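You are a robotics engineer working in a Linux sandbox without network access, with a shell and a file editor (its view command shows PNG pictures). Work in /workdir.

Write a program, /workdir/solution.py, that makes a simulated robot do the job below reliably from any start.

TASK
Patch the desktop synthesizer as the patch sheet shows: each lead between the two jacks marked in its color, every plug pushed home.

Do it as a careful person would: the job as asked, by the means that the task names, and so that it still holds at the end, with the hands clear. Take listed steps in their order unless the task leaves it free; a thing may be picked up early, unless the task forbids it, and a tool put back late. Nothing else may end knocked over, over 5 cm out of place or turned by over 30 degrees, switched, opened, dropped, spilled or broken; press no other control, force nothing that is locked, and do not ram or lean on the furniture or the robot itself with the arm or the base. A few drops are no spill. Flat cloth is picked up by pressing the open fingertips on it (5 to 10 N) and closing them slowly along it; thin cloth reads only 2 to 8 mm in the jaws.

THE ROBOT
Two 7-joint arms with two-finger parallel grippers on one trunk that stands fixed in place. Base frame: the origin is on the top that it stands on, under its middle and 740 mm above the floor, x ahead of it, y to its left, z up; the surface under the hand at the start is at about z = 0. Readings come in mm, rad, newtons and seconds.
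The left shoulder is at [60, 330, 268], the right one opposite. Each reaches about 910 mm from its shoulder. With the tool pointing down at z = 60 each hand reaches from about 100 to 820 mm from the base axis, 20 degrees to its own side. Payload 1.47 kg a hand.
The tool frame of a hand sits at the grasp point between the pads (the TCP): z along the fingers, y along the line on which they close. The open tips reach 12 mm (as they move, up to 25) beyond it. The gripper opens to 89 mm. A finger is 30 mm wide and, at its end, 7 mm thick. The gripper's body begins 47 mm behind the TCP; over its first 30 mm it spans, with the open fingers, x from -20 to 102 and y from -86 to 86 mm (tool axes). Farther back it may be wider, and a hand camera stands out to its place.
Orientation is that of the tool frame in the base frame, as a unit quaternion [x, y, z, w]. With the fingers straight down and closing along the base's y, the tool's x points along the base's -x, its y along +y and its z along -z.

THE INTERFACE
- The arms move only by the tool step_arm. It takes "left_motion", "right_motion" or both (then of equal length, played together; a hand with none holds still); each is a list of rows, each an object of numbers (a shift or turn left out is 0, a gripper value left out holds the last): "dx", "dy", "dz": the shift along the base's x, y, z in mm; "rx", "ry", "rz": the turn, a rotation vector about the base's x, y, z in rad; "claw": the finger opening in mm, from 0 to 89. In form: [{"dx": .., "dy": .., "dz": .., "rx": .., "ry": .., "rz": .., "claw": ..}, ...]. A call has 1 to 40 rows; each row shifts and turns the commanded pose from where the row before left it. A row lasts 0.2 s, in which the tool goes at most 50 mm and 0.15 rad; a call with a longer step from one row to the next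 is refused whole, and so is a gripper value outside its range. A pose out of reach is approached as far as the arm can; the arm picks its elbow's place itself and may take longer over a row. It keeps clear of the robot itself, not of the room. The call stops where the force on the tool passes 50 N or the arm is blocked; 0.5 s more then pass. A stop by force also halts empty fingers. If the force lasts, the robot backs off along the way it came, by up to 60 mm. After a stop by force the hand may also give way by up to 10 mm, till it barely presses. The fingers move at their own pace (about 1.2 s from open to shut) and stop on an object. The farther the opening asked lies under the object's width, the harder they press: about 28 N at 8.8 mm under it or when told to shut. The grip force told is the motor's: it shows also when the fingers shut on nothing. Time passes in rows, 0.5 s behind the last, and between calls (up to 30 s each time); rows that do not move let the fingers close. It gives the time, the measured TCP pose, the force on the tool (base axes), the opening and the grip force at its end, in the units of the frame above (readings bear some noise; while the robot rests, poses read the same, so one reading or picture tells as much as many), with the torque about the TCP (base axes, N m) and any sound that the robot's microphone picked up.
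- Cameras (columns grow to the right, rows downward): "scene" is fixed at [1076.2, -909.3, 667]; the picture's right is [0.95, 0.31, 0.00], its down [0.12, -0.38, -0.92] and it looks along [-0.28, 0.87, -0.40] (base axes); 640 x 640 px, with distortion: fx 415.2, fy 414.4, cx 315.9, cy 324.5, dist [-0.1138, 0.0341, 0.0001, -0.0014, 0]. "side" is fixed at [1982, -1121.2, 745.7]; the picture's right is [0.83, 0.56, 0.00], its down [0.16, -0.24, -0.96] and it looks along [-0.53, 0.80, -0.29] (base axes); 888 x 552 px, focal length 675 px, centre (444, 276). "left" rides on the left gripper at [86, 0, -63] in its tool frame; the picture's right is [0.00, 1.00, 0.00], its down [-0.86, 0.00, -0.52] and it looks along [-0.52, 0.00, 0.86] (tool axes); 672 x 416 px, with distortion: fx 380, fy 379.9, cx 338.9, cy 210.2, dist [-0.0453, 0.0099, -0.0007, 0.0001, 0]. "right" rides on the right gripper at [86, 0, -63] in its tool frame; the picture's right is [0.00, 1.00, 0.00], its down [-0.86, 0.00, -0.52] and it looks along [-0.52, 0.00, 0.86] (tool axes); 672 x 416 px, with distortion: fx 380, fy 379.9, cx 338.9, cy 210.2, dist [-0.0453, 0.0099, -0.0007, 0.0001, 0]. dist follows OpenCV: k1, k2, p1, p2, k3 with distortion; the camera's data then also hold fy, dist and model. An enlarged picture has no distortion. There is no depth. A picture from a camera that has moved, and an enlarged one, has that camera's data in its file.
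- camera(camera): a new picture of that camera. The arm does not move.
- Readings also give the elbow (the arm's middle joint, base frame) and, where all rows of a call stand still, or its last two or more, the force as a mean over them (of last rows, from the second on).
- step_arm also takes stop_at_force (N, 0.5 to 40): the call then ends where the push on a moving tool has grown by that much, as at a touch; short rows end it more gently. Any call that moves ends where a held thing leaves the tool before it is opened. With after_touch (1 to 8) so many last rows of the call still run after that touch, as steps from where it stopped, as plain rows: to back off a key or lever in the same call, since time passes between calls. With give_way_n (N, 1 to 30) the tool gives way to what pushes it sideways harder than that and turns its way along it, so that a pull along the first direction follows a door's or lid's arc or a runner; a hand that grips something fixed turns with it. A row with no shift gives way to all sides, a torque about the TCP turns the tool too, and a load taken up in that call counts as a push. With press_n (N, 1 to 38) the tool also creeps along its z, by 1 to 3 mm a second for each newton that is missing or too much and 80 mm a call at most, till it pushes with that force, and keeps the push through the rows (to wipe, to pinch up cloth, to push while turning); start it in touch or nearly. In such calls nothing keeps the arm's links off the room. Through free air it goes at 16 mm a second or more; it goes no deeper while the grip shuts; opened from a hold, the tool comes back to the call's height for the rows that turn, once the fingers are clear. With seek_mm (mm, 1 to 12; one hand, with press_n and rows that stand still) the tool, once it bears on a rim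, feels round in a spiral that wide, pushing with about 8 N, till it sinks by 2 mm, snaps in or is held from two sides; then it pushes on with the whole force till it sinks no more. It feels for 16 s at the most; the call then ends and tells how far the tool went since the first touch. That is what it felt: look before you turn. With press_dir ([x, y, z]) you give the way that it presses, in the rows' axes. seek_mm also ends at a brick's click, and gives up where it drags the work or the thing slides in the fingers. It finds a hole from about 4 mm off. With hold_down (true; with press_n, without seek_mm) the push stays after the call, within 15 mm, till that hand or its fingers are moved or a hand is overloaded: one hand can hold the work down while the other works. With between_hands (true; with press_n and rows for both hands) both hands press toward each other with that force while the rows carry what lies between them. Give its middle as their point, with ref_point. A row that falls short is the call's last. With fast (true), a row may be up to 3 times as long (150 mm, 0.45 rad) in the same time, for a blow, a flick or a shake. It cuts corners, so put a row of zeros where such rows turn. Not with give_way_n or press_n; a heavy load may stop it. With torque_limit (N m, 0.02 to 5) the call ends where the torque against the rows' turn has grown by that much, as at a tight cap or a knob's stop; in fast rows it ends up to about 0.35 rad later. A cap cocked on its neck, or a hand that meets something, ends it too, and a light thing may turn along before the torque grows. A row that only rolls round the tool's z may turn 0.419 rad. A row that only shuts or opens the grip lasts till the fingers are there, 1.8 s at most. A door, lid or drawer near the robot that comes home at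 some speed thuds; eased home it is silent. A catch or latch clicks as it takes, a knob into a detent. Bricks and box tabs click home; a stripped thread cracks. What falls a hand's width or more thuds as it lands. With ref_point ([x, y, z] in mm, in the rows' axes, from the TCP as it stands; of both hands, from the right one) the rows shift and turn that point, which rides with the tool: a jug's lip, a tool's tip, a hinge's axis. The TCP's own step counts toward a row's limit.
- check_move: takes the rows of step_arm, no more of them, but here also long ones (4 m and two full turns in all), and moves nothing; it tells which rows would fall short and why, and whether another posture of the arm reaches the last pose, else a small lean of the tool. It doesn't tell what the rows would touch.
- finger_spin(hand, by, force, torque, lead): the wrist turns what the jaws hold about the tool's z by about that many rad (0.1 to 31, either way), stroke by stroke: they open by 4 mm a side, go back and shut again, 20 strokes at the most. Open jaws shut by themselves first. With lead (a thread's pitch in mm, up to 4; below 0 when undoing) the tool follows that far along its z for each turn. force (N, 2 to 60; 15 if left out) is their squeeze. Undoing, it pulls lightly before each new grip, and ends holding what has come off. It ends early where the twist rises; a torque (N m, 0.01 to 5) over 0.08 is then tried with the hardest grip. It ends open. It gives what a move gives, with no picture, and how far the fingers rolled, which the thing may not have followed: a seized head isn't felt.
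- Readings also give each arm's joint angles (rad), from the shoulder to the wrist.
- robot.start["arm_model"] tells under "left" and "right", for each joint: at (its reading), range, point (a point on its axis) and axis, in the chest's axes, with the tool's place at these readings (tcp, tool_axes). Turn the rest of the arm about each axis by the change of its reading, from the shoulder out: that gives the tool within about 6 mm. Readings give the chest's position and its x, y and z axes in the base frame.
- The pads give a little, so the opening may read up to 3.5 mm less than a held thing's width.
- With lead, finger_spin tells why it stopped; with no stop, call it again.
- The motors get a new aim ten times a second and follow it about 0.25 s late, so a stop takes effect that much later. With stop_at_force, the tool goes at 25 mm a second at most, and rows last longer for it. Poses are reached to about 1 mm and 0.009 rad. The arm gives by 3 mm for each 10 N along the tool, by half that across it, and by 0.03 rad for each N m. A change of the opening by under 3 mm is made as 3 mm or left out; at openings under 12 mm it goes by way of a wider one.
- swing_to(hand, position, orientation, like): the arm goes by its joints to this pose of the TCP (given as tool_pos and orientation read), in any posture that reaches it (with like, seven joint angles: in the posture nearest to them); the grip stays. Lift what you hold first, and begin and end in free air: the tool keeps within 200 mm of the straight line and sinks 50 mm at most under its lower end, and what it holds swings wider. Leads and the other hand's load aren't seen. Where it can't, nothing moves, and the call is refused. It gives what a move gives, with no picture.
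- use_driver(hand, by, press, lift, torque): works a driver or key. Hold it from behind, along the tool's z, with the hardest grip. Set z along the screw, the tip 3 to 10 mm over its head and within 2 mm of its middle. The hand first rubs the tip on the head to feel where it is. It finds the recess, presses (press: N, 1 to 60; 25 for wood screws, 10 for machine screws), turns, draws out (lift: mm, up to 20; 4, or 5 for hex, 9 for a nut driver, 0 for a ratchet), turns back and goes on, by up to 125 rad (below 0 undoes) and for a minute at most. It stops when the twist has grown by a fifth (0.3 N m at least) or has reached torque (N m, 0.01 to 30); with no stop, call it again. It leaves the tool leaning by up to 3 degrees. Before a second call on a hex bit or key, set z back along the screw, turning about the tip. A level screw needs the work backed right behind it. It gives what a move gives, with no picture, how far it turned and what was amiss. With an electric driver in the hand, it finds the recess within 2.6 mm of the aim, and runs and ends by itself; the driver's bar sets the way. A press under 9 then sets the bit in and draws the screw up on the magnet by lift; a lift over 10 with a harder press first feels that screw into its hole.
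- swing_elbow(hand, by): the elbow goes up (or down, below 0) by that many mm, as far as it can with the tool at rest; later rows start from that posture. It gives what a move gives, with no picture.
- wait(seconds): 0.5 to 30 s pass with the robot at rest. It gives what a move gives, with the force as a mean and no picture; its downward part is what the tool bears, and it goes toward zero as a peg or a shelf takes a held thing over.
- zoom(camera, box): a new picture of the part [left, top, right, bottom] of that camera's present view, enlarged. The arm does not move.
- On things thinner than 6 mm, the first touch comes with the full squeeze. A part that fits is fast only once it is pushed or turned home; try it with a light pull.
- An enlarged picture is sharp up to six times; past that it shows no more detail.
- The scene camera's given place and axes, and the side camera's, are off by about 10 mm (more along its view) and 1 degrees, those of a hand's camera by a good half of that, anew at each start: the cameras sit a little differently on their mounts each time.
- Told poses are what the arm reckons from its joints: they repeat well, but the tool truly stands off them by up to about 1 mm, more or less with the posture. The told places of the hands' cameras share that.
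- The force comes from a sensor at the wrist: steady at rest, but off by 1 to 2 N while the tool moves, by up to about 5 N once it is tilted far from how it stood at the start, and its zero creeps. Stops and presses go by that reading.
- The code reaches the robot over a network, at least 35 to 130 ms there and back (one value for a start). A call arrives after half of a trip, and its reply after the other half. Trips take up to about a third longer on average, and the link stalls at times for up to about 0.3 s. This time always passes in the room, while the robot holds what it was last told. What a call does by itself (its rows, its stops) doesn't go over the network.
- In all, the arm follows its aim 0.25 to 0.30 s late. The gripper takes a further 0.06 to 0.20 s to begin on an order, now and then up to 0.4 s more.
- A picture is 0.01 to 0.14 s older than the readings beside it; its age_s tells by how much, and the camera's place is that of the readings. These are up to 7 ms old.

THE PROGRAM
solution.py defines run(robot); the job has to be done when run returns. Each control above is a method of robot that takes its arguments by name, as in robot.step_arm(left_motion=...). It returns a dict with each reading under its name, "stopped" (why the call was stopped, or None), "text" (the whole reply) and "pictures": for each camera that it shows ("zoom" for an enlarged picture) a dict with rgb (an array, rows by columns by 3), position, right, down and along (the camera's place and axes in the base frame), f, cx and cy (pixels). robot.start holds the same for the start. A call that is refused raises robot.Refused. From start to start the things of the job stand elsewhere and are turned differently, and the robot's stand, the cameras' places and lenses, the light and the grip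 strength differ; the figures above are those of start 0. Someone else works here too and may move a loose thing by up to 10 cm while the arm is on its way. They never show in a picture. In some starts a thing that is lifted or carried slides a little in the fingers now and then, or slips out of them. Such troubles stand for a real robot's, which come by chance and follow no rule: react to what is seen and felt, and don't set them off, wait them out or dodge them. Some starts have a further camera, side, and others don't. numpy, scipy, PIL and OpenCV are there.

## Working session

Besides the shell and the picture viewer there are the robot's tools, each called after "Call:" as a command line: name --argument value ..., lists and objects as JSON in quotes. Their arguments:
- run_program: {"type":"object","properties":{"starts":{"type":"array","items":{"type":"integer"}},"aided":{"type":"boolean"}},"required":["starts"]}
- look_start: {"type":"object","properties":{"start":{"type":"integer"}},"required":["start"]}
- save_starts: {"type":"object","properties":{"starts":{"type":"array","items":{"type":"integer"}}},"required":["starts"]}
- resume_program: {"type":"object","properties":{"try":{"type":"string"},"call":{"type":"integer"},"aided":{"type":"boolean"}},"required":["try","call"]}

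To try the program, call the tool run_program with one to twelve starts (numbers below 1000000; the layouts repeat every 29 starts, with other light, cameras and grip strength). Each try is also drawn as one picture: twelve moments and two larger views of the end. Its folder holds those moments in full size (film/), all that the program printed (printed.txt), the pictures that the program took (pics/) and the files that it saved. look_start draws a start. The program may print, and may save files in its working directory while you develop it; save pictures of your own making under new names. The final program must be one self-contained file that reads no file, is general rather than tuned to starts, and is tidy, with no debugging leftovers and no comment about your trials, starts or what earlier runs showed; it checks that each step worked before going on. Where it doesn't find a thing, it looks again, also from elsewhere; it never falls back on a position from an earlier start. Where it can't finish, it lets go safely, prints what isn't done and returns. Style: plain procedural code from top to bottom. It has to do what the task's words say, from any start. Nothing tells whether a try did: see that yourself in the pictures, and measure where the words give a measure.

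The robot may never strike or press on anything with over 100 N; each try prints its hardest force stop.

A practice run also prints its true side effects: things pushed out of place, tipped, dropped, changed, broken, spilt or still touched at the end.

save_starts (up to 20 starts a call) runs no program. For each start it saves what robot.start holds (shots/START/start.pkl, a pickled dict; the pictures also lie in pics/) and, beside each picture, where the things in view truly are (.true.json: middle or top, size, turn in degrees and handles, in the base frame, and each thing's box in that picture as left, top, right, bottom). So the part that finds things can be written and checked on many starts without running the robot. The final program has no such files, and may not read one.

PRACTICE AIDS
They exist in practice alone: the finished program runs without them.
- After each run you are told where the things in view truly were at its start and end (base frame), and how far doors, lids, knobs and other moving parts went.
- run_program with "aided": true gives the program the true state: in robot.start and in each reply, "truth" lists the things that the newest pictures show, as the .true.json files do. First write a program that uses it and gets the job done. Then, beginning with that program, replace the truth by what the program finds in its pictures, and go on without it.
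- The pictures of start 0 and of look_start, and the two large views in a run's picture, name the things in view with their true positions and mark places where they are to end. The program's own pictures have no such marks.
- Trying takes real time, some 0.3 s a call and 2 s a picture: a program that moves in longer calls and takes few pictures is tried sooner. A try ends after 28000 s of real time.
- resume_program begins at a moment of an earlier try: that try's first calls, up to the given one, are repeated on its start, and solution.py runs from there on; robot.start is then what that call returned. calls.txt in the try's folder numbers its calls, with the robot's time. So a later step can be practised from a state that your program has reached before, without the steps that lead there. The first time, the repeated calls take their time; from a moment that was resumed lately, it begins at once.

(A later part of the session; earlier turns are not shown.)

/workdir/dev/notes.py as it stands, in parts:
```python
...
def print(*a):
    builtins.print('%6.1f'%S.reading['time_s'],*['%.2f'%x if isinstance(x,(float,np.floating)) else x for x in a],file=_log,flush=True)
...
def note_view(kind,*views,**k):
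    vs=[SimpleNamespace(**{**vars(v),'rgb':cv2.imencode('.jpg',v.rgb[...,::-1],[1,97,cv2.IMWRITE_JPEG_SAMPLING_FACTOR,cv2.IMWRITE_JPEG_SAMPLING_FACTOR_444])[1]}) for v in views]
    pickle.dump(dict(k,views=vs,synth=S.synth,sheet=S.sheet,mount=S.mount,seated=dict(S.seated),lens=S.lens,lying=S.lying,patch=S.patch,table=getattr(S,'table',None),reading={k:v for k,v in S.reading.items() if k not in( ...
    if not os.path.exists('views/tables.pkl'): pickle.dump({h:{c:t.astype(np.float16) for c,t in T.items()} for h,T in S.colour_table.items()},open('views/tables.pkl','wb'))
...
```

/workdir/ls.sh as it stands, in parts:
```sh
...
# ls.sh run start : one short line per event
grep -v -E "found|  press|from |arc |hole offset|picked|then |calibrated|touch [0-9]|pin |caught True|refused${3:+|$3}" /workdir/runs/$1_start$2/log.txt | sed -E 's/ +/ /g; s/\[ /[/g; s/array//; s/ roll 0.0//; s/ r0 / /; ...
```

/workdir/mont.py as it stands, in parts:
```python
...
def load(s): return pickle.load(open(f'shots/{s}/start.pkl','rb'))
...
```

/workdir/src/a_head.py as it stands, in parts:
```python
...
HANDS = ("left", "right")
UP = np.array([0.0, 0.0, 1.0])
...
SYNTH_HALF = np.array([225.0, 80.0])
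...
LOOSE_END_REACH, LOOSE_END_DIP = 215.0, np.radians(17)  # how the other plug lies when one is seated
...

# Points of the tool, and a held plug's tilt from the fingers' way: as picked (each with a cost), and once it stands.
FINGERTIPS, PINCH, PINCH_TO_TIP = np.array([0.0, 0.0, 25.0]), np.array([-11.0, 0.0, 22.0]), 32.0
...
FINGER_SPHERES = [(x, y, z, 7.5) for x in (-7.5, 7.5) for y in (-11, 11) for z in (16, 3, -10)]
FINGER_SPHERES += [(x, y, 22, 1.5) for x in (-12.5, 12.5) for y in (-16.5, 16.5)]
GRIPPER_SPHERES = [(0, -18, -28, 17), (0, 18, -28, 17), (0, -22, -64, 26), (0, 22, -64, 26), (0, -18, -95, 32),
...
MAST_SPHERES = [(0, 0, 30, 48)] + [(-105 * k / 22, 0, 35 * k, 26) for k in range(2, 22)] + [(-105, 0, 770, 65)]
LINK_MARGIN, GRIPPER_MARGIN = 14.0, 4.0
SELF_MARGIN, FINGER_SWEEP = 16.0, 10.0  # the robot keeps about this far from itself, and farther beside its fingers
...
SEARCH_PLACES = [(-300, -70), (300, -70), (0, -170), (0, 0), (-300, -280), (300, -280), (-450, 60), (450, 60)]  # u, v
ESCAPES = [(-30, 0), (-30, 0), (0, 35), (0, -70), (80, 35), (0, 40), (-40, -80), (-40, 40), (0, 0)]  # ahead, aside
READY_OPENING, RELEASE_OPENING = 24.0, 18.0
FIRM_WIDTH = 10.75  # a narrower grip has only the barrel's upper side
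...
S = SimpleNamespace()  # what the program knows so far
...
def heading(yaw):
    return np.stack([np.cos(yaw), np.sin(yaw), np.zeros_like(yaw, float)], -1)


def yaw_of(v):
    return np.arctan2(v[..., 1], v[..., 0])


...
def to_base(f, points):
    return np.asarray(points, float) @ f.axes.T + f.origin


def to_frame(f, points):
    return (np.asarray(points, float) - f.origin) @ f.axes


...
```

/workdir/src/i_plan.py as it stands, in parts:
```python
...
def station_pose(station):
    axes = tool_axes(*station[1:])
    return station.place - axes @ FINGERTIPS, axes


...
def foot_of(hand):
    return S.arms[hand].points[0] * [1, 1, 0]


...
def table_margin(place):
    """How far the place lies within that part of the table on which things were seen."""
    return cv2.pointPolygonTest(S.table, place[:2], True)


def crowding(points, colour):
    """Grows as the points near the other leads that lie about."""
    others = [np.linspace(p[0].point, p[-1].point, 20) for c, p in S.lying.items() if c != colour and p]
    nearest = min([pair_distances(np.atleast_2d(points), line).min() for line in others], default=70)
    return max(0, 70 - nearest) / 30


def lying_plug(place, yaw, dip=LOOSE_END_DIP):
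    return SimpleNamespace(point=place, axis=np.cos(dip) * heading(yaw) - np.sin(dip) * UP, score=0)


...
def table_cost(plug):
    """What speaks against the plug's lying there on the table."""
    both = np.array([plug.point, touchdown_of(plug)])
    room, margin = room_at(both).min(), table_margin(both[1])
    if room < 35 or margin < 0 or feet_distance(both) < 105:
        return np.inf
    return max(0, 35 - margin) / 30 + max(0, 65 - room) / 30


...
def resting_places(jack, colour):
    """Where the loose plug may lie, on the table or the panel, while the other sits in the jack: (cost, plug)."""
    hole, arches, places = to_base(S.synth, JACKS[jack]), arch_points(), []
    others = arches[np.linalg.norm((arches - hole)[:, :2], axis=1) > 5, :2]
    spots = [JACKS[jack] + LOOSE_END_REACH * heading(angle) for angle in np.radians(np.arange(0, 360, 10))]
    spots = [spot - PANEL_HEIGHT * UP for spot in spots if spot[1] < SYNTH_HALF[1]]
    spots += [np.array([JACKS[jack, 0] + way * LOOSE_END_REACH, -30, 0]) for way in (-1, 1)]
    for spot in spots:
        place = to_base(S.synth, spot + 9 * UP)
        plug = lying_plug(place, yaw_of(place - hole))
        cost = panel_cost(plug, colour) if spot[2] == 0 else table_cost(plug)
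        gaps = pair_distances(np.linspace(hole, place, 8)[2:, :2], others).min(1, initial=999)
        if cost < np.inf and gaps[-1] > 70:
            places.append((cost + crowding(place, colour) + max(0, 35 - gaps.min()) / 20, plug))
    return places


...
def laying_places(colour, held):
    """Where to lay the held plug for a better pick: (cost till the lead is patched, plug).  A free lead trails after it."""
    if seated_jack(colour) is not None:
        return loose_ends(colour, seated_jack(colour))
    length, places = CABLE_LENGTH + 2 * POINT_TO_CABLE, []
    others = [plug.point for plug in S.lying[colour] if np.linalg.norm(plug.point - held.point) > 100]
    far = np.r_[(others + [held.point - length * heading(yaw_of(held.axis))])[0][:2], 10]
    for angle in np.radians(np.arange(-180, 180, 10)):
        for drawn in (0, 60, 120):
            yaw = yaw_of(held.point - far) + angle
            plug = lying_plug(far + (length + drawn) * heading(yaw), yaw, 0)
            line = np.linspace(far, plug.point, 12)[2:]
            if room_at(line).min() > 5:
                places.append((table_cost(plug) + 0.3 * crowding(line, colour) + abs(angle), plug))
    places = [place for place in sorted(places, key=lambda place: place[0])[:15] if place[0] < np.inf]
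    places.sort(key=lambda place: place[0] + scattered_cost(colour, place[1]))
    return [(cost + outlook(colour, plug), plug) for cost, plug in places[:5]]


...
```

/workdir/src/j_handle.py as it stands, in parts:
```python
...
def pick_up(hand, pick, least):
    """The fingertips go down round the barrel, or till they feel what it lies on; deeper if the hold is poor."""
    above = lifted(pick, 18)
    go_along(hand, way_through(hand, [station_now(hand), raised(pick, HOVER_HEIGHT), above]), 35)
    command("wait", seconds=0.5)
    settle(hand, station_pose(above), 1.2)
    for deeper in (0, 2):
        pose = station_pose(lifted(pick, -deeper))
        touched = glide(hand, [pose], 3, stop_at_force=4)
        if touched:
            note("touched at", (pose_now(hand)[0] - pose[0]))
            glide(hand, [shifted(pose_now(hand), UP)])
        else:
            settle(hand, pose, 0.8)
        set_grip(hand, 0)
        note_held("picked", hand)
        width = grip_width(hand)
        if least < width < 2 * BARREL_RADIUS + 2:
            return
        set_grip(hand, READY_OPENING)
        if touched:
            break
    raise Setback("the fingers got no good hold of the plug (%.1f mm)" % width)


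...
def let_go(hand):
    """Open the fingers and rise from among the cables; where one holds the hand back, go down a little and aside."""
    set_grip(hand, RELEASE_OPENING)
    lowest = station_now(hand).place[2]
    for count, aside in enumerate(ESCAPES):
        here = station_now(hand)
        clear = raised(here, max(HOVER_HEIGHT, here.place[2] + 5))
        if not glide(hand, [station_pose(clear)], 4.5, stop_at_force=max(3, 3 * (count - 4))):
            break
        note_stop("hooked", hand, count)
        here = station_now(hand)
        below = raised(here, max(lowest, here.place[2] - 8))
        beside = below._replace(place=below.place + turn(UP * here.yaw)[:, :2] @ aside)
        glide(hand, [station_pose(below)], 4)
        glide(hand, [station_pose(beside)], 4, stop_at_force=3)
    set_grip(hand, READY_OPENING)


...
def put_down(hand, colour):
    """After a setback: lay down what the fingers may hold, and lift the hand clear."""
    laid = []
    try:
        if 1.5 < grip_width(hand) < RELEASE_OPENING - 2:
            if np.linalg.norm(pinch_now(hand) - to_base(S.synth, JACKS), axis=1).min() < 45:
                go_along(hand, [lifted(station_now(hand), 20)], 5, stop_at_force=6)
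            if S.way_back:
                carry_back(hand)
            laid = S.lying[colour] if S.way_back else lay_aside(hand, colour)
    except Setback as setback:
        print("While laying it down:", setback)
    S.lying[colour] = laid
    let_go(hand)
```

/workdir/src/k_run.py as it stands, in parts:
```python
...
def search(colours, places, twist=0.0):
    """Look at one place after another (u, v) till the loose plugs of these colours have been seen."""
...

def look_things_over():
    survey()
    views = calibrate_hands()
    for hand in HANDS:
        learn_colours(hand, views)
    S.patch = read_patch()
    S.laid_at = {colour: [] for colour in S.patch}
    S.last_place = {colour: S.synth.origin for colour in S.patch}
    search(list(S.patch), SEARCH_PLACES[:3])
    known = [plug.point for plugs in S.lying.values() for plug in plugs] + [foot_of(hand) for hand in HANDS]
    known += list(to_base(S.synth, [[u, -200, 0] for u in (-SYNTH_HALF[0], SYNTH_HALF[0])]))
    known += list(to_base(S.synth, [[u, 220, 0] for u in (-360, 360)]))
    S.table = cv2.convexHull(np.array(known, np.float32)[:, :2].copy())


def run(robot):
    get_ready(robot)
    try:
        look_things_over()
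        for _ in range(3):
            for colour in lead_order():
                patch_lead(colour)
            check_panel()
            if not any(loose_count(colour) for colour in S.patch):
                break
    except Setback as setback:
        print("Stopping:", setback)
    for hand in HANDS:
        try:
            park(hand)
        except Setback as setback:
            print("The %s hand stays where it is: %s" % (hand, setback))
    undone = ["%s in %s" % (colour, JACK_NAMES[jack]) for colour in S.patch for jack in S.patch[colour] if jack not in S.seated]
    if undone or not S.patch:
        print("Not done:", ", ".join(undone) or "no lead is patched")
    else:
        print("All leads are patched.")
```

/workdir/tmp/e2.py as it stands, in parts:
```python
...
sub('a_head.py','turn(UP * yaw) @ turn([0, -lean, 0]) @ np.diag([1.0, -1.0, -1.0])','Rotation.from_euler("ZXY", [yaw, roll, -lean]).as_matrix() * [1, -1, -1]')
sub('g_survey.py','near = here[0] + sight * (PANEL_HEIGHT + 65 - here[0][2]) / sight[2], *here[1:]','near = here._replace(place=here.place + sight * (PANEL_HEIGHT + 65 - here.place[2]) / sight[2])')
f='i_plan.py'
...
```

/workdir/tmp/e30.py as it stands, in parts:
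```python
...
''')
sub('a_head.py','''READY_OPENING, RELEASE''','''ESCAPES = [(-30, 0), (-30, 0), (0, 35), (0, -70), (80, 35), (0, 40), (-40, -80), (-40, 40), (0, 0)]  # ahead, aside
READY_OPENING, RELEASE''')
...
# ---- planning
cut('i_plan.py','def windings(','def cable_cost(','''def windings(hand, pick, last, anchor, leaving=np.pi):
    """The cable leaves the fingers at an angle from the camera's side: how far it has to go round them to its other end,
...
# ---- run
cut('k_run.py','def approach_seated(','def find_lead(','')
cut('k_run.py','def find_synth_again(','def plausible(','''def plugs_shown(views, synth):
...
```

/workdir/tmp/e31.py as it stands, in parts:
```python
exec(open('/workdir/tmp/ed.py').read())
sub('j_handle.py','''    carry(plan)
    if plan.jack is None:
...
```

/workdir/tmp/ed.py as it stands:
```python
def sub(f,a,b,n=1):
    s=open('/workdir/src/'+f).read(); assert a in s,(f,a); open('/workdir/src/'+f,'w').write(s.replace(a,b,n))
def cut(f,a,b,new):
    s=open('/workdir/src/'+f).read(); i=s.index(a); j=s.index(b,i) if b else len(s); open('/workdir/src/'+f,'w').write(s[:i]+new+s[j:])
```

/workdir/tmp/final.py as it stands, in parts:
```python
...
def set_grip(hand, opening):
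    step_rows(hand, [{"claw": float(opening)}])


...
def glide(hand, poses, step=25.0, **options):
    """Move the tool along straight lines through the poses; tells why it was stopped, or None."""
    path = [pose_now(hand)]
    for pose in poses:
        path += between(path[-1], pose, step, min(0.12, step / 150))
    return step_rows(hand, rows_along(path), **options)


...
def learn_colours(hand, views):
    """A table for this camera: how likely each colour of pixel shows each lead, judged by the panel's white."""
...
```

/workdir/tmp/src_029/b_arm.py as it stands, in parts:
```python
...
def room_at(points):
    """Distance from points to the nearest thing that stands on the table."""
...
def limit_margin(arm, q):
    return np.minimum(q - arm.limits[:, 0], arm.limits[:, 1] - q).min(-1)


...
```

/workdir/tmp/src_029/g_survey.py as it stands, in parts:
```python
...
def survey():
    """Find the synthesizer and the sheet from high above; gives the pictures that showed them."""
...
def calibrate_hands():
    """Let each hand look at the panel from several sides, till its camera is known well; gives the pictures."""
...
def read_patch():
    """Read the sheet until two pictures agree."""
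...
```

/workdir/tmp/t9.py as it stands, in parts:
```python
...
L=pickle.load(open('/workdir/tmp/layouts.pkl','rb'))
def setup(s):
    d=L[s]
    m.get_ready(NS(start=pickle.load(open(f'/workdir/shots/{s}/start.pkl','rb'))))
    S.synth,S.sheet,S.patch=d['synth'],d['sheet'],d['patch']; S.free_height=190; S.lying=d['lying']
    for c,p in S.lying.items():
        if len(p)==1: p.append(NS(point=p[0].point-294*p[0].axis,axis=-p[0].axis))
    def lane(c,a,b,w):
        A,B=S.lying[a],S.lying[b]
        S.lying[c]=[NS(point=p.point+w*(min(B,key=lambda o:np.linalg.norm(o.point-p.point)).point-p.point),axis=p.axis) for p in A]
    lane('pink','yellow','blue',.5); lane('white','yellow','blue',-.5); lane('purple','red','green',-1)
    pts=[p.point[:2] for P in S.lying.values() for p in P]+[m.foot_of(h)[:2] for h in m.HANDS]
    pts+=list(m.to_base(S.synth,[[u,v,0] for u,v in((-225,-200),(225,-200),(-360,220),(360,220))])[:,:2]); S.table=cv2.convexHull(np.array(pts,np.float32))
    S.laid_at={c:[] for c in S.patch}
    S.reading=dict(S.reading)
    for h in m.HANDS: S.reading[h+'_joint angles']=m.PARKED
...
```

View /workdir/tmp/m.png

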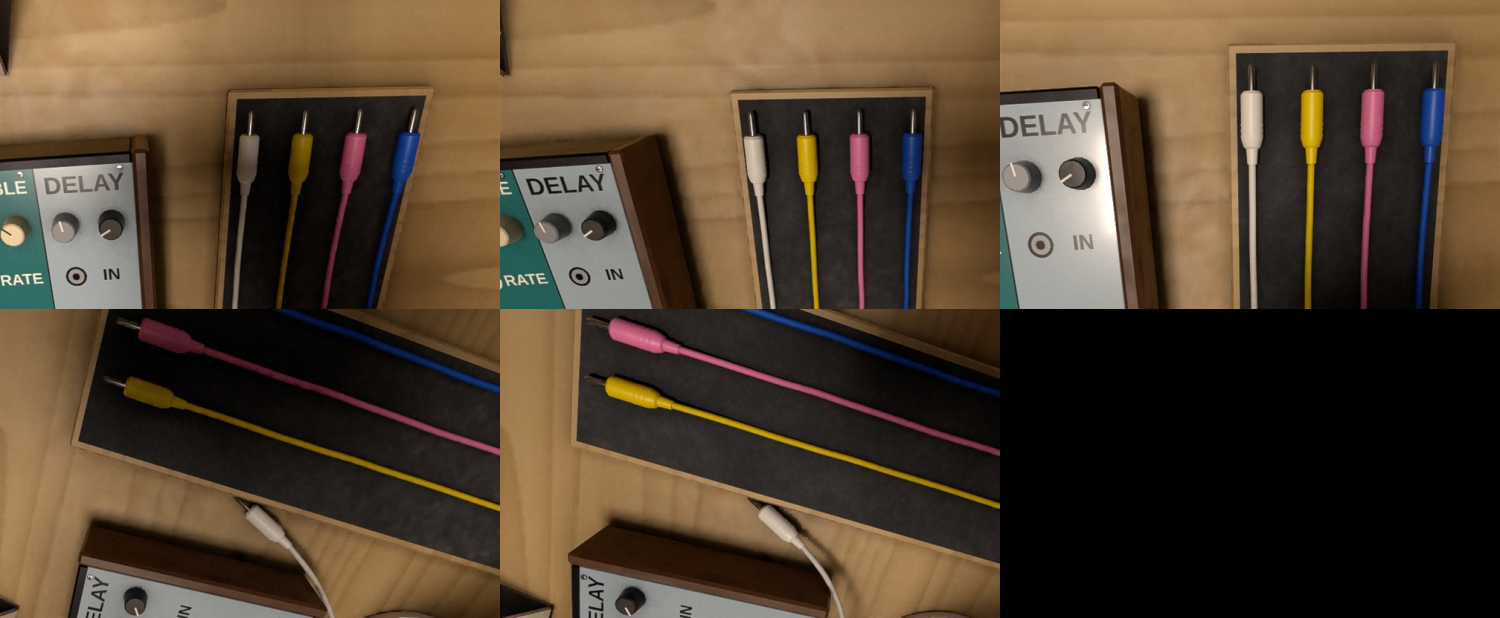

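```bash
cd /workdir && cat > tmp/e32.py <<'EOF'
exec(open('/workdir/tmp/ed.py').read())
sub('a_head.py','FINGER_SPHERES += [(x, y, 22, 1.5) for x in (-12.5, 12.5) for y in (-16.5, 16.5)]','FINGER_SPHERES += [(x, y, 23.2, 1.5) for x in (-13.5, 13.5) for y in (-15, 15)]')
sub('a_head.py','READY_OPENING, RELEASE_OPENING = 24.0, 18.0','OPENING = 19.0')
sub('a_head.py','''# Points of the tool,''','''BOARD_HEIGHT, BOARD_LENGTH, BOARD_MARGINS = 8.5, 370.0, (38.0, 13.0)  # beyond a plug's point, and beside it

# Points of the tool,''')
sub('a_head.py','''fingertips

BOARD''','''fingertips
BOARD''')
import re
for f in 'g_survey.py','j_handle.py':
    s=open('/workdir/src/'+f).read()
    s=s.replace('''        glide(hand, [station_pose(beside)], 4, stop_at_force=3)
    set_grip(hand, READY_OPENING)
''','''        glide(hand, [station_pose(beside)], 4, stop_at_force=3)
''').replace('RELEASE_OPENING - 2','OPENING - 3').replace('READY_OPENING','OPENING').replace('RELEASE_OPENING','OPENING')
    open('/workdir/src/'+f,'w').write(s)
sub('i_plan.py','''def crowding(''','''def board_margin(place):
    """How far the place lies within a board; below 0 beside the boards."""
    return max([cv2.pointPolygonTest(board, place[:2], True) for board in S.boards], default=-99)


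def resting_at(place, yaw, dip=LOOSE_END_DIP):
    """A plug as it would lie at that place of the table."""
    return lying_plug(place + UP * BOARD_HEIGHT * (board_margin(place) > 0), yaw, dip)


def crowding(''')
sub('i_plan.py','''    return max(0, 35 - margin) / 30 + max(0, 65 - room) / 30
''','''    return (max(0, 35 - margin) + max(0, 65 - room) + max(0, 35 - abs(board_margin(plug.point)))) / 30
''')
sub('i_plan.py','''        plug = lying_plug(place, yaw_of(place - hole))
''','''        plug = resting_at(place, yaw_of(place - hole))
''')
sub('i_plan.py','''[0][:2], 10]''','''[0][:2], 8]''')
sub('i_plan.py','''plug = lying_plug(far + (length + drawn) * heading(yaw), yaw, 0)''','''plug = resting_at(far + (length + drawn) * heading(yaw), yaw, 0)''')
cut('k_run.py','def look_things_over(','def run(','''def outline(points):
    return cv2.convexHull(np.array(points, np.float32)[:, :2].copy())


def map_table():
    """The outline of what is known of the table, and of the boards on which the leads lie side by side."""
    plugs = sum(S.lying.values(), [])
    S.table = outline([plug.point for plug in plugs] + [foot_of(hand) for hand in HANDS]
                      + list(to_base(S.synth, [[-SYNTH_HALF[0], -200, 0], [SYNTH_HALF[0], -200, 0], [-360, 220, 0], [360, 220, 0]])))
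    (beyond, beside), S.boards = BOARD_MARGINS, []
    for side in (-1, 1):
        group = [plug for plug in plugs if side * to_frame(S.synth, plug.point)[0] > SYNTH_HALF[0]]
        if group:
            yaw = np.angle(sum(np.exp(2j * yaw_of(plug.axis)) for plug in group)) / 2
            S.boards.append(outline([plug.point + a * np.sign(plug.axis @ heading(yaw)) * heading(yaw) + b * heading(yaw + np.pi / 2)
                                     for plug in group for a in (beyond, beyond - BOARD_LENGTH) for b in (-beside, beside)]))


def look_things_over():
    survey()
    views = calibrate_hands()
    for hand in HANDS:
        learn_colours(hand, views)
    S.patch = read_patch()
    S.laid_at = {colour: [] for colour in S.patch}
    S.last_place = {colour: S.synth.origin for colour in S.patch}
    search(list(S.patch), SEARCH_PLACES[:3])
    map_table()


''')
EOF
python3 tmp/e32.py && sed -i "s/table=getattr(S,'table',None),/table=getattr(S,'table',None),boards=getattr(S,'boards',None),/" dev/notes.py && ./b.sh dev/truth.py && python3 - <<'EOF'
# refresh offline layouts from real searches of run 030
import sys; sys.path.insert(0,'/workdir'); sys.path.insert(0,'/workdir/tmp')
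from common import *
L=pickle.load(open('tmp/layouts.pkl','rb')); print(sorted(L))
R={}
for s in (32,34,35,36,37,38,39,40,41,42):
    f=sorted(glob.glob(f'runs/030_start{s}/views/*_plug.pkl'))[0]; d=load(f)
    R[s%29]={k:d[k] for k in('synth','sheet','patch','lying')}
    S.synth=d['synth']
    print(s%29,{c[:3]:[tuple(m.to_frame(S.synth,p.point)[:2].round().astype(int).tolist()) for p in P] for c,P in d['lying'].items()})
pickle.dump(R,open('tmp/layouts_real.pkl','wb'))
EOF
ls shots | tr '\n' ' '; cat tmp/d1.py
```

```text
[0, 1, 2, 3, 4, 5, 6, 7, 8, 9, 10, 11, 12, 13, 14, 15, 16, 17, 18, 19, 20, 21, 22, 23, 24, 25, 26, 27, 28]
3 {'red': [(-292, 42), (-290, -251)], 'yel': [(315, 69), (327, -221)], 'ora': [(-356, 42), (-354, -251)], 'gre': [(-324, 42), (-323, -250)], 'pin': [(346, 70), (359, -219)], 'blu': [(378, 73), (391, -219)], 'pur': [(-260, 42), (-257, -252)], 'whi': [(282, 69), (294, -224)]}
5 {'red': [(-312, -230), (-321, 62)], 'yel': [(319, -206), (306, 88)], 'ora': [(-376, -232)], 'gre': [(-344, -231), (-353, 62)], 'pin': [(352, -204), (338, 92)], 'blu': [(384, -203)], 'pur': [(-280, -229), (-289, 64)], 'whi': [(287, -207), (274, 88)]}
6 {'red': [(-303, 48), (-295, -244)], 'yel': [(302, 79), (312, -211)], 'ora': [(-367, 46), (-359, -246)], 'gre': [(-335, 47), (-327, -246)], 'pin': [(334, 80), (342, -212)], 'blu': [(366, 80), (373, -212)], 'pur': [(-271, 49), (-263, -244)], 'whi': [(270, 78), (278, -214)]}
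7 {'red': [(-269, -241), (-317, 48)], 'yel': [(332, -141), (284, 148)], 'ora': [(-332, -251)], 'gre': [(-300, -246), (-349, 44)], 'pin': [(364, -136)], 'blu': [(395, -131)], 'pur': [(-237, -236), (-286, 53)], 'whi': [(301, -147), (252, 143)]}
8 {'red': [(-288, 73), (-311, -219)], 'yel': [(318, 63), (305, -229)], 'ora': [(-352, 78), (-374, -214)], 'gre': [(-320, 75), (-343, -216)], 'pin': [(350, 62), (337, -231)], 'blu': [(382, 61), (368, -231)], 'pur': [(-256, 71), (-280, -221)], 'whi': [(286, 65), (272, -228)]}
9 {'red': [(-331, -227), (-300, 63)], 'yel': [(313, 45), (300, -247)], 'ora': [(-395, -220), (-364, 70)], 'gre': [(-332, 67), (-363, -224)], 'pin': [(345, 43), (333, -247)], 'blu': [(377, 42), (364, -250)], 'pur': [(-268, 60), (-300, -231)], 'whi': [(281, 46), (269, -246)]}
10 {'red': [(-338, -149), (-305, 141)], 'yel': [(278, -230), (314, 62)], 'ora': [(-402, -142), (-369, 147)], 'gre': [(-370, -146), (-337, 144)], 'pin': [(310, -234), (346, 58)], 'blu': [(342, -238)], 'pur': [(-307, -153)], 'whi': [(247, -226), (69, 9)]}
11 {'red': [(-322, -186), (-296, 107)], 'yel': [(297, -230), (312, 64)], 'ora': [(-386, -180), (-360, 113)], 'gre': [(-354, -183), (-328, 110)], 'pin': [(329, -232), (343, 65)], 'blu': [(361, -234)], 'pur': [(-290, -189), (-265, 105)], 'whi': [(265, -228), (280, 64)]}
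12 {'red': [(-340, 45), (-316, -247)], 'yel': [(290, 92), (311, -197)], 'ora': [(-404, 40), (-380, -252)], 'gre': [(-372, 42), (-348, -248)], 'pin': [(322, 94), (344, -198)], 'blu': [(353, 97), (376, -196)], 'pur': [(-308, 48)], 'whi': [(258, 90), (280, -204)]}
13 {'red': [(-352, -199), (-312, 92)], 'yel': [(307, 45), (278, -246)], 'ora': [(-416, -191), (-376, 100)], 'gre': [(-344, 97), (-384, -195)], 'pin': [(339, 42), (311, -249)], 'blu': [(371, 39), (342, -253)], 'pur': [(-280, 89), (-321, -203)], 'whi': [(276, 49), (247, -243)]}
0 1 10 11 12 13 14 15 16 17 18 19 2 20 21 22 23 24 25 26 27 28 3 4 5 6 7 8 9 exec(open('/workdir/tmp/t9.py').read().split("if __name__")[0])
for s in map(int,sys.argv[1:]):
    setup(s); print('start',s,'yaw 0..340 /20')
    for j in sorted(sum(map(list,S.patch.values()),[])):
        row=''
        for h in m.HANDS:
            c,st=m.jack_costs(h,j); row+=h[0]+' '+''.join('.' if x==np.inf else str(min(9,int(x*4))) for x in st+np.where(c<np.inf,0,c))+'  '
        print('j%-2d'%j,str(m.JACKS[j,:2].astype(int)).ljust(12),row)
    for c in S.patch:
        print(c[:3],[(m.to_frame(S.synth,p.point)[:2].round().astype(int).tolist(),[(t.hand[0],round(np.degrees(t.tilt)),round(t.tracks[2].min(),1)) for t in m.takings(m.seating_grips(p,[0]),None)]) for p in S.lying[c]])
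```

```bash
cd /workdir && python3 - <<'EOF'
s=open('tmp/t9.py').read()
s=s.replace("def setup(s):\n    d=L[s]","RL=pickle.load(open('/workdir/tmp/layouts_real.pkl','rb'))\nimport copy\ndef setup(s):\n    d=copy.deepcopy(RL.get(s) or L[s])")
s=s.replace("    lane('pink'","    if s not in RL: lane('pink'").replace("; lane('white'","; lane('white'")
i=s.index("    pts=[p.point"); j=s.index("    S.laid_at=")
s=s[:i]+"    m.map_table()\n"+s[j:]
open('tmp/t9.py','w').write(s)
EOF
(timeout 560 python3 tmp/t9.py 13 3 1 4 & timeout 560 python3 tmp/t9.py 6 8 9 12 > tmp/o2.txt; wait; cat tmp/o2.txt) 2>&1 | cut -c1-200 | sed -E 's/ [0-9]+s//g; s/roll 0.0//g; s/ r0//g; s/ +/ /g'
```

```text
start 13 feet [-528. -124. 129. -189.]
whi move right 8.11 [([287., 169.])] | r j15 6.4 t55 yaw 100 H 345 rest [ -95 -194 -41] -140 | l j18 1.9 t55 yaw 160 H 150 
blu r j11 16.3 t55 yaw 60 H 540 rest [-100 -189 -41] -130 | move left 16.49 [([-100., -189.])] | move left 18.49 [([-100., -189.])] | move left 20.49 [([-100., 
pur r j13 3.5 t54 yaw 20 H 345 rest [ -68 -157 -41] -130 | l j12 0.5 t55 yaw -120 H 172 
pin move right 5.41 [([351., 163.])] | r j14 3.1 t55 yaw 60 H 540 rest [ -73 -162 -41] -140 | l j9 0.7 t55 yaw -120 H 135 
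gre r j7 4.9 t54 yaw 60 H 345 rest [-278 -164 -41] -150 | l j10 1.9 t55 yaw 20 H 175 
yel r j3 6.2 t55 r-17 yaw 60 H 470 rest [-310 -132 -32] -150 | l j8 1.9 t55 yaw 20 H 217 
ora r j5 5.0 t66 yaw 20 H 345 rest [-257 -130 -41] -140 | r j4 1.0 t55 yaw -140 H 172 
red r j2 3.0 t65 yaw 20 H 345 rest [-332 -100 -32] -150 | r j1 0.5 t55 yaw -140 H 135 
start 3 feet [-488. -216. 171. -189.]
whi move right 7.18 [([279., 129.])] | r j18 5.7 t55 yaw 20 H 345 rest [ 13 -130 -41] -140 | l j15 0.8 t55 yaw -140 H 135 
blu r j11 4.5 t55 r-16 yaw 60 H 345 rest [-148 -132 -41] -150 | l j17 2.3 t55 yaw -160 H 217 
pur l j13 4.6 t66 yaw -20 H 365 rest [-145 -30 9] -170 | l j12 1.0 t55 yaw 160 H 135 
pin r j14 5.3 t65 yaw 60 H 540 rest [ -73 -162 -41] -140 | l j9 0.9 t55 yaw -120 H 135 
gre r j10 4.4 t55 yaw 20 H 345 rest [-149 -130 -41] -140 | l j7 1.2 t55 yaw -100 H 135 
yel r j8 6.4 t66 yaw 20 H 540 rest [-203 -130 -41] -140 | r j3 1.1 t55 yaw -160 H 135 
ora r j4 3.6 t55 yaw -80 H 345 rest [-332 51 -32] 150 | r j5 1.3 t55 yaw 160 H 224 
red r j2 1.8 t55 yaw 20 H 345 rest [-284 -157 -32] -130 | r j1 0.4 t55 yaw -140 H 135 
start 1 feet [-531. -140. 128. -184.]
whi move right 8.26 [([283., 123.])] | r j15 6.8 t55 yaw 140 H 345 rest [282 -19 -32] 10 | r j18 1.8 t55 r-16 yaw 20 H 135 
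blu r j11 5.2 t55 yaw 60 H 345 rest [-148 -132 -41] -150 | l j17 2.5 t55 yaw 100 H 204 
pur r j13 3.6 t55 yaw 20 H 345 rest [ -68 -157 -41] -130 | l j12 0.5 t55 yaw -120 H 172 
pin r j14 4.7 t66 yaw 80 H 540 rest [ -73 -162 -41] -140 | l j9 0.7 t55 yaw -120 H 135 
gre r j7 4.5 t55 yaw 60 H 345 rest [-278 -164 -41] -150 | l j10 1.9 t55 yaw 20 H 175 
yel r j3 6.6 t66 yaw 60 H 540 rest [-289 -162 -41] -140 | l j8 1.8 t55 yaw 20 H 217 
ora r j5 4.0 t55 yaw 20 H 345 rest [-257 -130 -41] -140 | r j4 1.0 t55 yaw -140 H 172 
red r j2 2.1 t55 yaw 20 H 345 rest [-332 -100 -32] -150 | r j1 0.5 t55 yaw -140 H 135 
start 4 feet [-192. -204. 462. -116.]
red move left 4.78 [([-348., 126.])] | l j2 2.9 t55 yaw 160 H 345 rest [ -8 -157 -41] -50 | r j1 1.1 t55 yaw -20 H 135 
ora move left 5.48 [([-340., 121.])] | l j5 3.5 t55 yaw 160 H 540 rest [ 16 -178 -41] -60 | r j4 0.8 t55 yaw -40 H 225 
yel l j3 3.8 t55 yaw 80 H 345 rest [ 14 -189 -41] -50 | r j8 0.7 t55 yaw -60 H 135 
gre move left 6.40 [([-308., 126.])] | l j10 4.6 t66 yaw 160 H 540 rest [ 181 -130 -41] -40 | r j7 1.3 t55 yaw -60 H 225 
pin l j14 3.7 t55 yaw 40 H 345 rest [ -46 -189 -41] -130 | l j9 2.4 t55 r-16 yaw -40 H 217 
pur move left 6.07 [([-316., 131.])] | l j13 4.9 t55 yaw 20 H 540 rest [ -4 -194 -41] -110 | r j12 0.7 t55 yaw -100 H 215 
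blu l j17 4.2 t55 yaw 40 H 345 rest [ -41 -194 -41] -140 | l j11 2.9 t55 r-16 yaw -80 H 225 
whi l j18 2.8 t55 yaw 20 H 345 rest [ 40 -157 -41] -130 | l j15 1.2 t55 yaw -80 H 225 
start 6 feet [-503. -193. 157. -176.]
whi move right 8.52 [([269., 140.])] | r j18 6.6 t55 yaw 20 H 365 rest [-37 -30 9] -170 | l j15 1.4 t55 yaw -180 H 135 
blu r j11 4.9 t55 yaw 60 H 345 rest [-148 -132 -41] -150 | l j17 2.6 t55 yaw 100 H 204 
pur l j12 6.1 t55 yaw 100 H 345 rest [-186 -130 -41] -160 | r j13 2.2 t55 yaw 160 H 221 
pin r j14 5.5 t66 yaw 80 H 540 rest [ -73 -162 -41] -140 | l j9 0.8 t55 yaw -120 H 135 
gre r j7 4.9 t54 yaw 60 H 345 rest [-278 -164 -32] -150 | r j10 1.7 t55 yaw 160 H 225 
yel r j8 5.3 t55 r-16 yaw 20 H 470 rest [-203 -130 -41] -140 | r j3 1.1 t55 yaw -160 H 135 
ora r j4 4.8 t66 yaw -60 H 345 rest [-348 18 -32] 160 | r j5 1.4 t55 yaw 160 H 224 
red r j2 1.9 t55 yaw 20 H 345 rest [-284 -157 -32] -130 | r j1 0.4 t55 yaw -140 H 135 
start 8 feet [-506. -153. 153. -181.]
whi move right 8.25 [([289., 126.])] | r j18 6.7 t55 yaw 20 H 365 rest [-37 -30 9] -170 | l j15 1.5 t55 yaw -180 H 135 
blu r j11 5.7 t54 yaw 60 H 345 rest [-148 -132 -41] -150 | l j17 2.4 t55 yaw 80 H 204 
pur l j13 4.8 t55 r-16 yaw -40 H 365 rest [-145 -30 9] -170 | l j12 1.2 t55 yaw 160 H 135 
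pin r j14 5.2 t66 yaw 80 H 540 rest [ -73 -162 -41] -140 | l j9 0.7 t55 yaw -120 H 135 
gre r j7 4.7 t54 yaw 60 H 345 rest [-278 -164 -32] -150 | l j10 2.0 t55 yaw 20 H 175 
yel r j3 6.0 t54 r-17 yaw 60 H 470 rest [-326 -98 -32] -160 | r j8 1.5 t55 yaw 160 H 217 
ora r j4 3.5 t54 yaw -80 H 345 rest [-332 51 -32] 150 | r j5 1.3 t55 yaw 160 H 224 
red r j2 1.9 t55 yaw 20 H 345 rest [-311 -130 -32] -140 | r j1 0.4 t55 yaw -140 H 135 
start 9 feet [-511. -170. 148. -200.]
whi move right 7.49 [([284., 108.])] | r j15 5.4 t55 yaw 80 H 345 rest [-132 -130 -41] -160 | r j18 2.1 t55 yaw 20 H 150 
blu r j17 4.4 t54 yaw 100 H 345 rest [ -41 -194 -41] -140 | l j11 0.9 t55 yaw -140 H 135 
pur r j13 3.1 t54 yaw 20 H 345 rest [ -68 -157 -41] -130 | l j12 0.5 t55 yaw -120 H 172 
pin move right 5.53 [([351., 167.])] | r j14 3.2 t55 yaw 60 H 540 rest [ -73 -162 -41] -140 | l j9 0.7 t55 yaw -120 H 135 
gre r j10 4.3 t55 yaw 20 H 345 rest [-149 -130 -41] -140 | l j7 1.2 t55 yaw -120 H 135 
yel move right 6.27 [([319., 166.])] | r j8 4.8 t55 yaw 20 H 540 rest [-203 -130 -41] -140 | r j3 1.2 t55 yaw -160 H 135 
ora r j5 4.0 t55 yaw 160 H 345 rest [ -18 -194 -41] -70 | l j4 0.6 t55 yaw -80 H 147 
red r j2 2.4 t55 yaw 160 H 345 rest [ -38 -178 -41] -60 | l j1 0.9 t55 yaw -60 H 147 
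start 12 feet [-204. -196. 454. -147.]
red move left 6.98 [([-345., 106.])] | l j1 4.3 t66 yaw 100 H 345 rest [ -14 -164 -41] -30 | r j2 0.9 t55 yaw -40 H 135 
ora l j5 5.5 t66 yaw 160 H 540 rest [ 46 -157 -41] -50 | r j4 0.8 t55 yaw -40 H 225 
yel l j8 4.3 t55 yaw 160 H 345 rest [ 127 -130 -41] -40 | r j3 1.8 t55 yaw -60 H 225 
gre move left 26.75 [([ 52., -143.])] | move right 6.37 [([ 110., -128.])] | l j10 5.3 t66 yaw 160 H 400 rest [ 181 -130 -41] -40 | r j7 1.4 t55 yaw -80 H 225 
pin l j14 3.3 t54 yaw 40 H 345 rest [ -46 -189 -41] -130 | r j9 2.1 t55 r-16 yaw -100 H 217 
pur l j13 6.3 t66 r-17 yaw 160 H 540 rest [ 208 -157 -41] -50 | l j12 1.1 t55 yaw -40 H 215 
blu l j17 4.6 t66 yaw 20 H 345 rest [ -62 -164 -41] -150 | l j11 3.0 t55 r-16 yaw -80 H 225 
whi l j18 2.7 t55 yaw 20 H 345 rest [ 40 -157 -41] -130 | l j15 1.1 t55 yaw -80 H 225 
```

```bash
cd /workdir && python3 tmp/d1.py 13 | grep -E "^j(11|13|14|15|17|18)|start|blu"; python3 tmp/d1.py 1 | grep -E "^j(11|17|18)|start|blu"; cat tmp/d3.py; python3 tmp/d1.py 12 | grep -E "^j(7|10)|start|gre"
```

```text
start 13 yaw 0..340 /20
j11 [ 38 -24]    l 11111000121100...1  r ..643333345.......  
j13 [70  8]      l 33......121101..22  r .6......345.......  
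j14 [ 92 -24]    l ..52111012110.....  r ..5443444.........  
j15 [ 70 -56]    l 222111001311......  r ...754445.........  
j17 [124 -56]    l ...5211113........  r ...6555...........  
j18 [178   8]    l ........1331......  r 54......4.........  
blu [([371, 39], [('r', 66, np.float64(1.5)), ('r', 55, np.float64(1.4))]), ([342, -253], [('r', 66, np.float64(1.7))])]
start 1 yaw 0..340 /20
j11 [ 38 -24]    l 22111100121100...1  r ..643333445.......  
j17 [124 -56]    l ....211113........  r ....666...........  
j18 [178   8]    l ........1331......  r 54......5.........  
blu [([344, -239], [('r', 66, np.float64(1.8)), ('r', 55, np.float64(1.6))]), ([373, 54], [('r', 66, np.float64(1.6)), ('r', 55, np.float64(1.4))])]
exec(open('/workdir/tmp/t9.py').read().split("if __name__")[0])
exec(open('/workdir/dev/x2.py').read().split('def _run')[0],m.__dict__)
def why(t,way):
    arm=S.arms[t.hand]; q=t.tracks[1]
    for i,st in enumerate(way):
        q2,ok=m.solve_joints(arm,q,m.station_pose(st),5); lm=m.limit_margin(arm,q2); cl=m.clearance(arm,q2,m.PARKED)
        good=ok&(lm>.14)&(cl>0)
        if not good.any():
            k=np.argmax(ok*1+(lm>.14)+np.clip(cl,-50,0)/100); x=q2[k]
            g=m.gaps(arm,x); c=m.sphere_centres(arm,x)[0]; r=m.room_at(c)-arm.padded
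            r[~arm.moving]=999
            jl=np.minimum(x-arm.limits[:,0],arm.limits[:,1]-x).argmin()
            return 'at %d/%d %s y%d: '%(i,len(way),m.to_frame(S.synth,st.place).round().astype(int),np.degrees(m.wrap(st.yaw-S.synth.yaw)))+('unreached ' if not ok[k] else '')+('limit q%d '%jl if lm[k]<=.14 else '')+('clear %d oth %d(%d-%d) own %d(%d-%d) room %d(%d)'%(cl[k],g[0][0],g[0][2],g[0][3],g[1][0],g[1][1],g[1][3],r.min(),r.argmin()) if cl[k]<=0 else '')
        q=q2[good]
    return 'ok'
def explain(c,plugs,n=10,rolls=(0,)):
    opts=m.takings([g for p in plugs for g in m.seating_grips(p,rolls)],None); hang=m.seated_jack(c) is None; seen=set(); A=m.arch_points()
    print(c,'takings',[(t.hand[0],round(np.degrees(t.tilt))) for t in opts])
    for hope,cost,t,j,far,yaw in m.seating_choices(c,opts):
        key=(t.hand,j,id(far) if hang else yaw)
        if key in seen: continue
        seen.add(key); st=m.seating_stations(j,yaw); legs=m.seating_legs(t,st[0],far,hang,A)
        print(' %.1f %s j%d yaw %d far %s'%(hope,t.hand[0],j,np.degrees(m.wrap(yaw-S.synth.yaw)),m.to_frame(S.synth,far.point).round().astype(int)),'hang blocked' if legs is None else why(t,sum(legs,[])+m.way_through(t.hand,st+[m.raised(st[-1],215)])))
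        if len(seen)>=n: break
def P(u,v,yaw,dip=0,z=-41): return m.lying_plug(m.to_base(S.synth,[u,v,z]),S.synth.yaw+np.radians(yaw),np.radians(dip))
exec(sys.argv[1])
start 12 yaw 0..340 /20
j7  [-92 -56]    l 4333345..........5  r 2100011111....0012  
j10 [16  8]      l 00......35...54321  r 31......000000013.  
gre [([-372, 42], []), ([-348, -248], [])]
```

```bash
cd /workdir && python3 tmp/d3.py "
setup(13); S.seated={15:'white',18:'white'}
for j in (11,17):
    print(j,[(round(c,1),m.to_frame(S.synth,p.point)[:2].round().astype(int).tolist()) for c,p in m.loose_ends('blue',j)])
explain('blue',S.lying['blue'],6)
S.seated[11]='blue'
explain('blue',[P(-148,-132,-150,17)],8)
del S.seated[11]; S.seated[17]='blue'
explain('blue',[P(-41,-194,-140,17)],4)
" 2>&1 | sed 's/np.float64//g' | cut -c1-330
```

```text
11 [((13.9), [-100, -189]), ((15.4), [224, -132])]
17 [((4.6), [326, 18]), ((4.5), [310, 52]), ((2.2), [-78, -130]), ((0.8), [-62, -164]), ((2.2), [-41, -194]), ((15.2), [262, -221]), ((14.2), [289, -194]), ((14.8), [310, -164]), ((2.8), [-91, -30])]
blue takings [('r', 66), ('r', 55), ('r', 66)]
 3.4 r j17 yaw 80 far [ -62 -164  -41] at 42/49 [122 -66  33] y80: limit q3 
 4.5 r j17 yaw 80 far [ -41 -194  -41] at 41/48 [122 -66  33] y80: limit q3 
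 5.1 r j17 yaw 80 far [ -78 -130  -41] at 43/49 [122 -68  15] y80: limit q3 
 6.5 r j17 yaw 59 far [-91 -30   9] at 34/41 [119 -64  33] y59: limit q3 
 8.8 r j17 yaw 120 far [326  18 -32] at 25/32 [129 -64  33] y120: clear -3 oth 369(32-2) own 12(5-2) room 28(74)
 9.7 r j17 yaw 120 far [310  52 -32] at 26/33 [129 -64  33] y120: clear -2 oth 373(32-2) own 13(5-2) room 28(74)
blue takings [('l', 66), ('l', 55), ('r', 66), ('r', 55)]
 2.0 l j17 yaw 80 far [ 38 -24   0] ok
 2.2 l j17 yaw 99 far [ 38 -24   0] ok
 2.6 l j17 yaw 120 far [ 38 -24   0] ok
 3.0 l j17 yaw 59 far [ 38 -24   0] at 19/31 [102 -58 164] y46: unreached 
 3.6 l j17 yaw 140 far [ 38 -24   0] ok
 3.7 r j17 yaw 80 far [ 38 -24   0] ok
 3.7 r j17 yaw 59 far [ 38 -24   0] ok
 4.0 r j17 yaw 99 far [ 38 -24   0] ok
blue takings []
```

```bash
cd /workdir && grep -n "limit_margin" src/*.py && python3 - <<'EOF'
import pickle
s=pickle.load(open('/workdir/shots/13/start.pkl','rb')); print(s['arm_model']['right']['range'])
EOF
python3 tmp/d3.py "
setup(12); S.seated={1:'red',2:'red',4:'orange',5:'orange',3:'yellow',8:'yellow'}
for c in('red','orange','yellow'): S.lying[c]=[]
for j in (7,10):
    print(j,[(round(c,1),m.to_frame(S.synth,p.point)[:2].round().astype(int).tolist()) for c,p in m.loose_ends('green',j)])
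explain('green',[P(-384,162,95,0,-42)],5)
explain('green',[P(-378,102,95,0,-42)],3)
explain('green',[P(-300,130,80,0,-42)],3)
print([(round(c,1),m.to_frame(S.synth,p.point)[:2].round().astype(int).tolist()) for c,p in m.laying_places('green',S.lying['green'][0])])
print([(t.hand,round(t.tilt,1),round(t.pick.lean,1)) for p in S.lying['green'] for t in m.takings(m.moving_grips(p,[0]),None)])
" 2>&1 | sed 's/np.float64//g' | cut -c1-330
```

```text
src/b_arm.py:125:def limit_margin(arm, q):
src/b_arm.py:141:    q = q[reached & (limit_margin(arm, q) > 0.12) & (q[:, 5] > 0.2)]
src/b_arm.py:151:    return (np.maximum(0, 0.7 - limit_margin(arm, q)) * 2 + (560 - elbow[:, 2]) / 300
src/i_plan.py:60:    for rows in np.array_split(np.flatnonzero(good & (limit_margin(arm, q) > 0.14)), len(q) // 400 + 1):
src/i_plan.py:73:            good = reached & (limit_margin(arm, q) > 0.14) & (clearance(arm, q, PARKED) > 0)
[[-3.05433, 3.05433], [-2.02458, 2.05949], [-3.05433, 3.05433], [-0.05236, 3.15905], [-3.05433, 3.05433], [-1.65806, 3.10669], [-3.05433, 3.05433]]
7 [((4.9), [-278, 51]), ((5.4), [-294, 18]), ((5.2), [-304, -19]), ((4.7), [-307, -56]), ((6.9), [-304, -93]), ((8.8), [-294, -130]), ((1.6), [110, -130]), ((1.8), [123, -30])]
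10 [((2.8), [-58, -194]), ((1.6), [181, -130])]
green takings [('l', 66), ('l', 55)]
 3.9 l j10 yaw 159 far [ 181 -130  -41] ok
 5.0 l j10 yaw 19 far [ -58 -194  -41] ok
 5.7 l j7 yaw 120 far [ 110 -130  -41] at 44/50 [-86 -66  15] y119: clear -1 oth 371(32-2) own 14(5-2) room 10(73)
 6.5 l j7 yaw 0 far [-307  -56  -32] ok
 6.7 l j7 yaw -19 far [-278   51  -41] at 27/33 [-103  -52   15] y-19: limit q3 
green takings [('l', 66), ('l', 55)]
 3.8 l j10 yaw 159 far [ 181 -130  -41] ok
 4.8 l j10 yaw 19 far [ -58 -194  -41] ok
 5.6 l j7 yaw 120 far [ 110 -130  -41] at 42/49 [-87 -64  33] y119: limit q3 
green takings []
[((24.6), [-372, 45]), ((26.1), [52, -143]), ((25.7), [-321, 44]), ((26.2), [-270, 35]), ((25.7), [-64, -174])]
[('left', 1.6, (-0.0)), ('left', 1.6, (0.4)), ('left', 1.6, (-0.4)), ('left', -1.6, (-0.0)), ('left', -1.6, (0.4))]
```

```bash
cd /workdir && cat > tmp/e33.py <<'EOF'
exec(open('/workdir/tmp/ed.py').read())
cut('k_run.py','    S.table = outline(','    (beyond, beside)','''    known = [plug.point for plug in plugs] + [foot_of(hand) for hand in HANDS]
    known += list(to_base(S.synth, [[u, v, 0] for u in (-SYNTH_HALF[0], SYNTH_HALF[0]) for v in (-200, 220)]))
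    known += [to_base(S.synth, [to_frame(S.synth, plug.point)[0] - 15, 220, 0]) for plug in plugs]
    S.table = outline(known)
''')
sub('i_plan.py','''    room, margin = room_at(both).min(), table_margin(both[1])
    if room < 35 or''','''    room, margin = (room_at(both) + [0, 12]).min(), table_margin(both[1])
    if room < 30 or''')
sub('i_plan.py','limit_margin(arm, q) > 0.14','limit_margin(arm, q) > LIMIT_MARGIN',2)
sub('a_head.py','LINK_MARGIN, GRIPPER_MARGIN = 14.0, 4.0','LINK_MARGIN, GRIPPER_MARGIN, LIMIT_MARGIN = 14.0, 4.0, 0.07')
sub('b_arm.py','''    return (np.maximum(0, 0.7 - limit_margin(arm, q)) * 2 + (560''','''    return (np.interp(limit_margin(arm, q), (0, 0.15, 0.7), (4, 1.1, 0)) + (560''')
EOF
python3 tmp/e33.py && ./b.sh dev/truth.py && cat > tmp/all.sh <<'EOF'
#!/bin/sh
cd /workdir; cp solution.py tmp/sol_off.py
(python3 tmp/t9.py 13 12 1 3 4 6 8 9 15 25 26 27 28 0 > tmp/oa.txt 2>&1 & python3 tmp/t9.py 2 5 7 10 11 14 16 17 18 19 20 21 23 24 > tmp/ob.txt 2>&1; wait)
EOF
chmod +x tmp/all.sh; tmp/all.sh; cat > tmp/sumo.py <<'EOF'
import re
for f in('oa','ob'):
    for l in open(f'/workdir/tmp/{f}.txt'):
        l=l.rstrip()
        if l.startswith('start'): print('\n'+l.split(' feet')[0][6:],end=': '); continue
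        st=[re.search(r'(move \w+|[lr] j\d+) ([\d.]+)',x) for x in l.split('|')]
        print(l[:3],'/'.join(('m' if x[1][0]=='m' else '')+'%.0f'%float(x[2]) if x else 'NONE' for x in st),end='  ')
print()
EOF
python3 tmp/sumo.py
```

```text
Still running in the background as job /tmp/bash_jobs.1000/9cd01ab2b5d2 (pid 3342).
```

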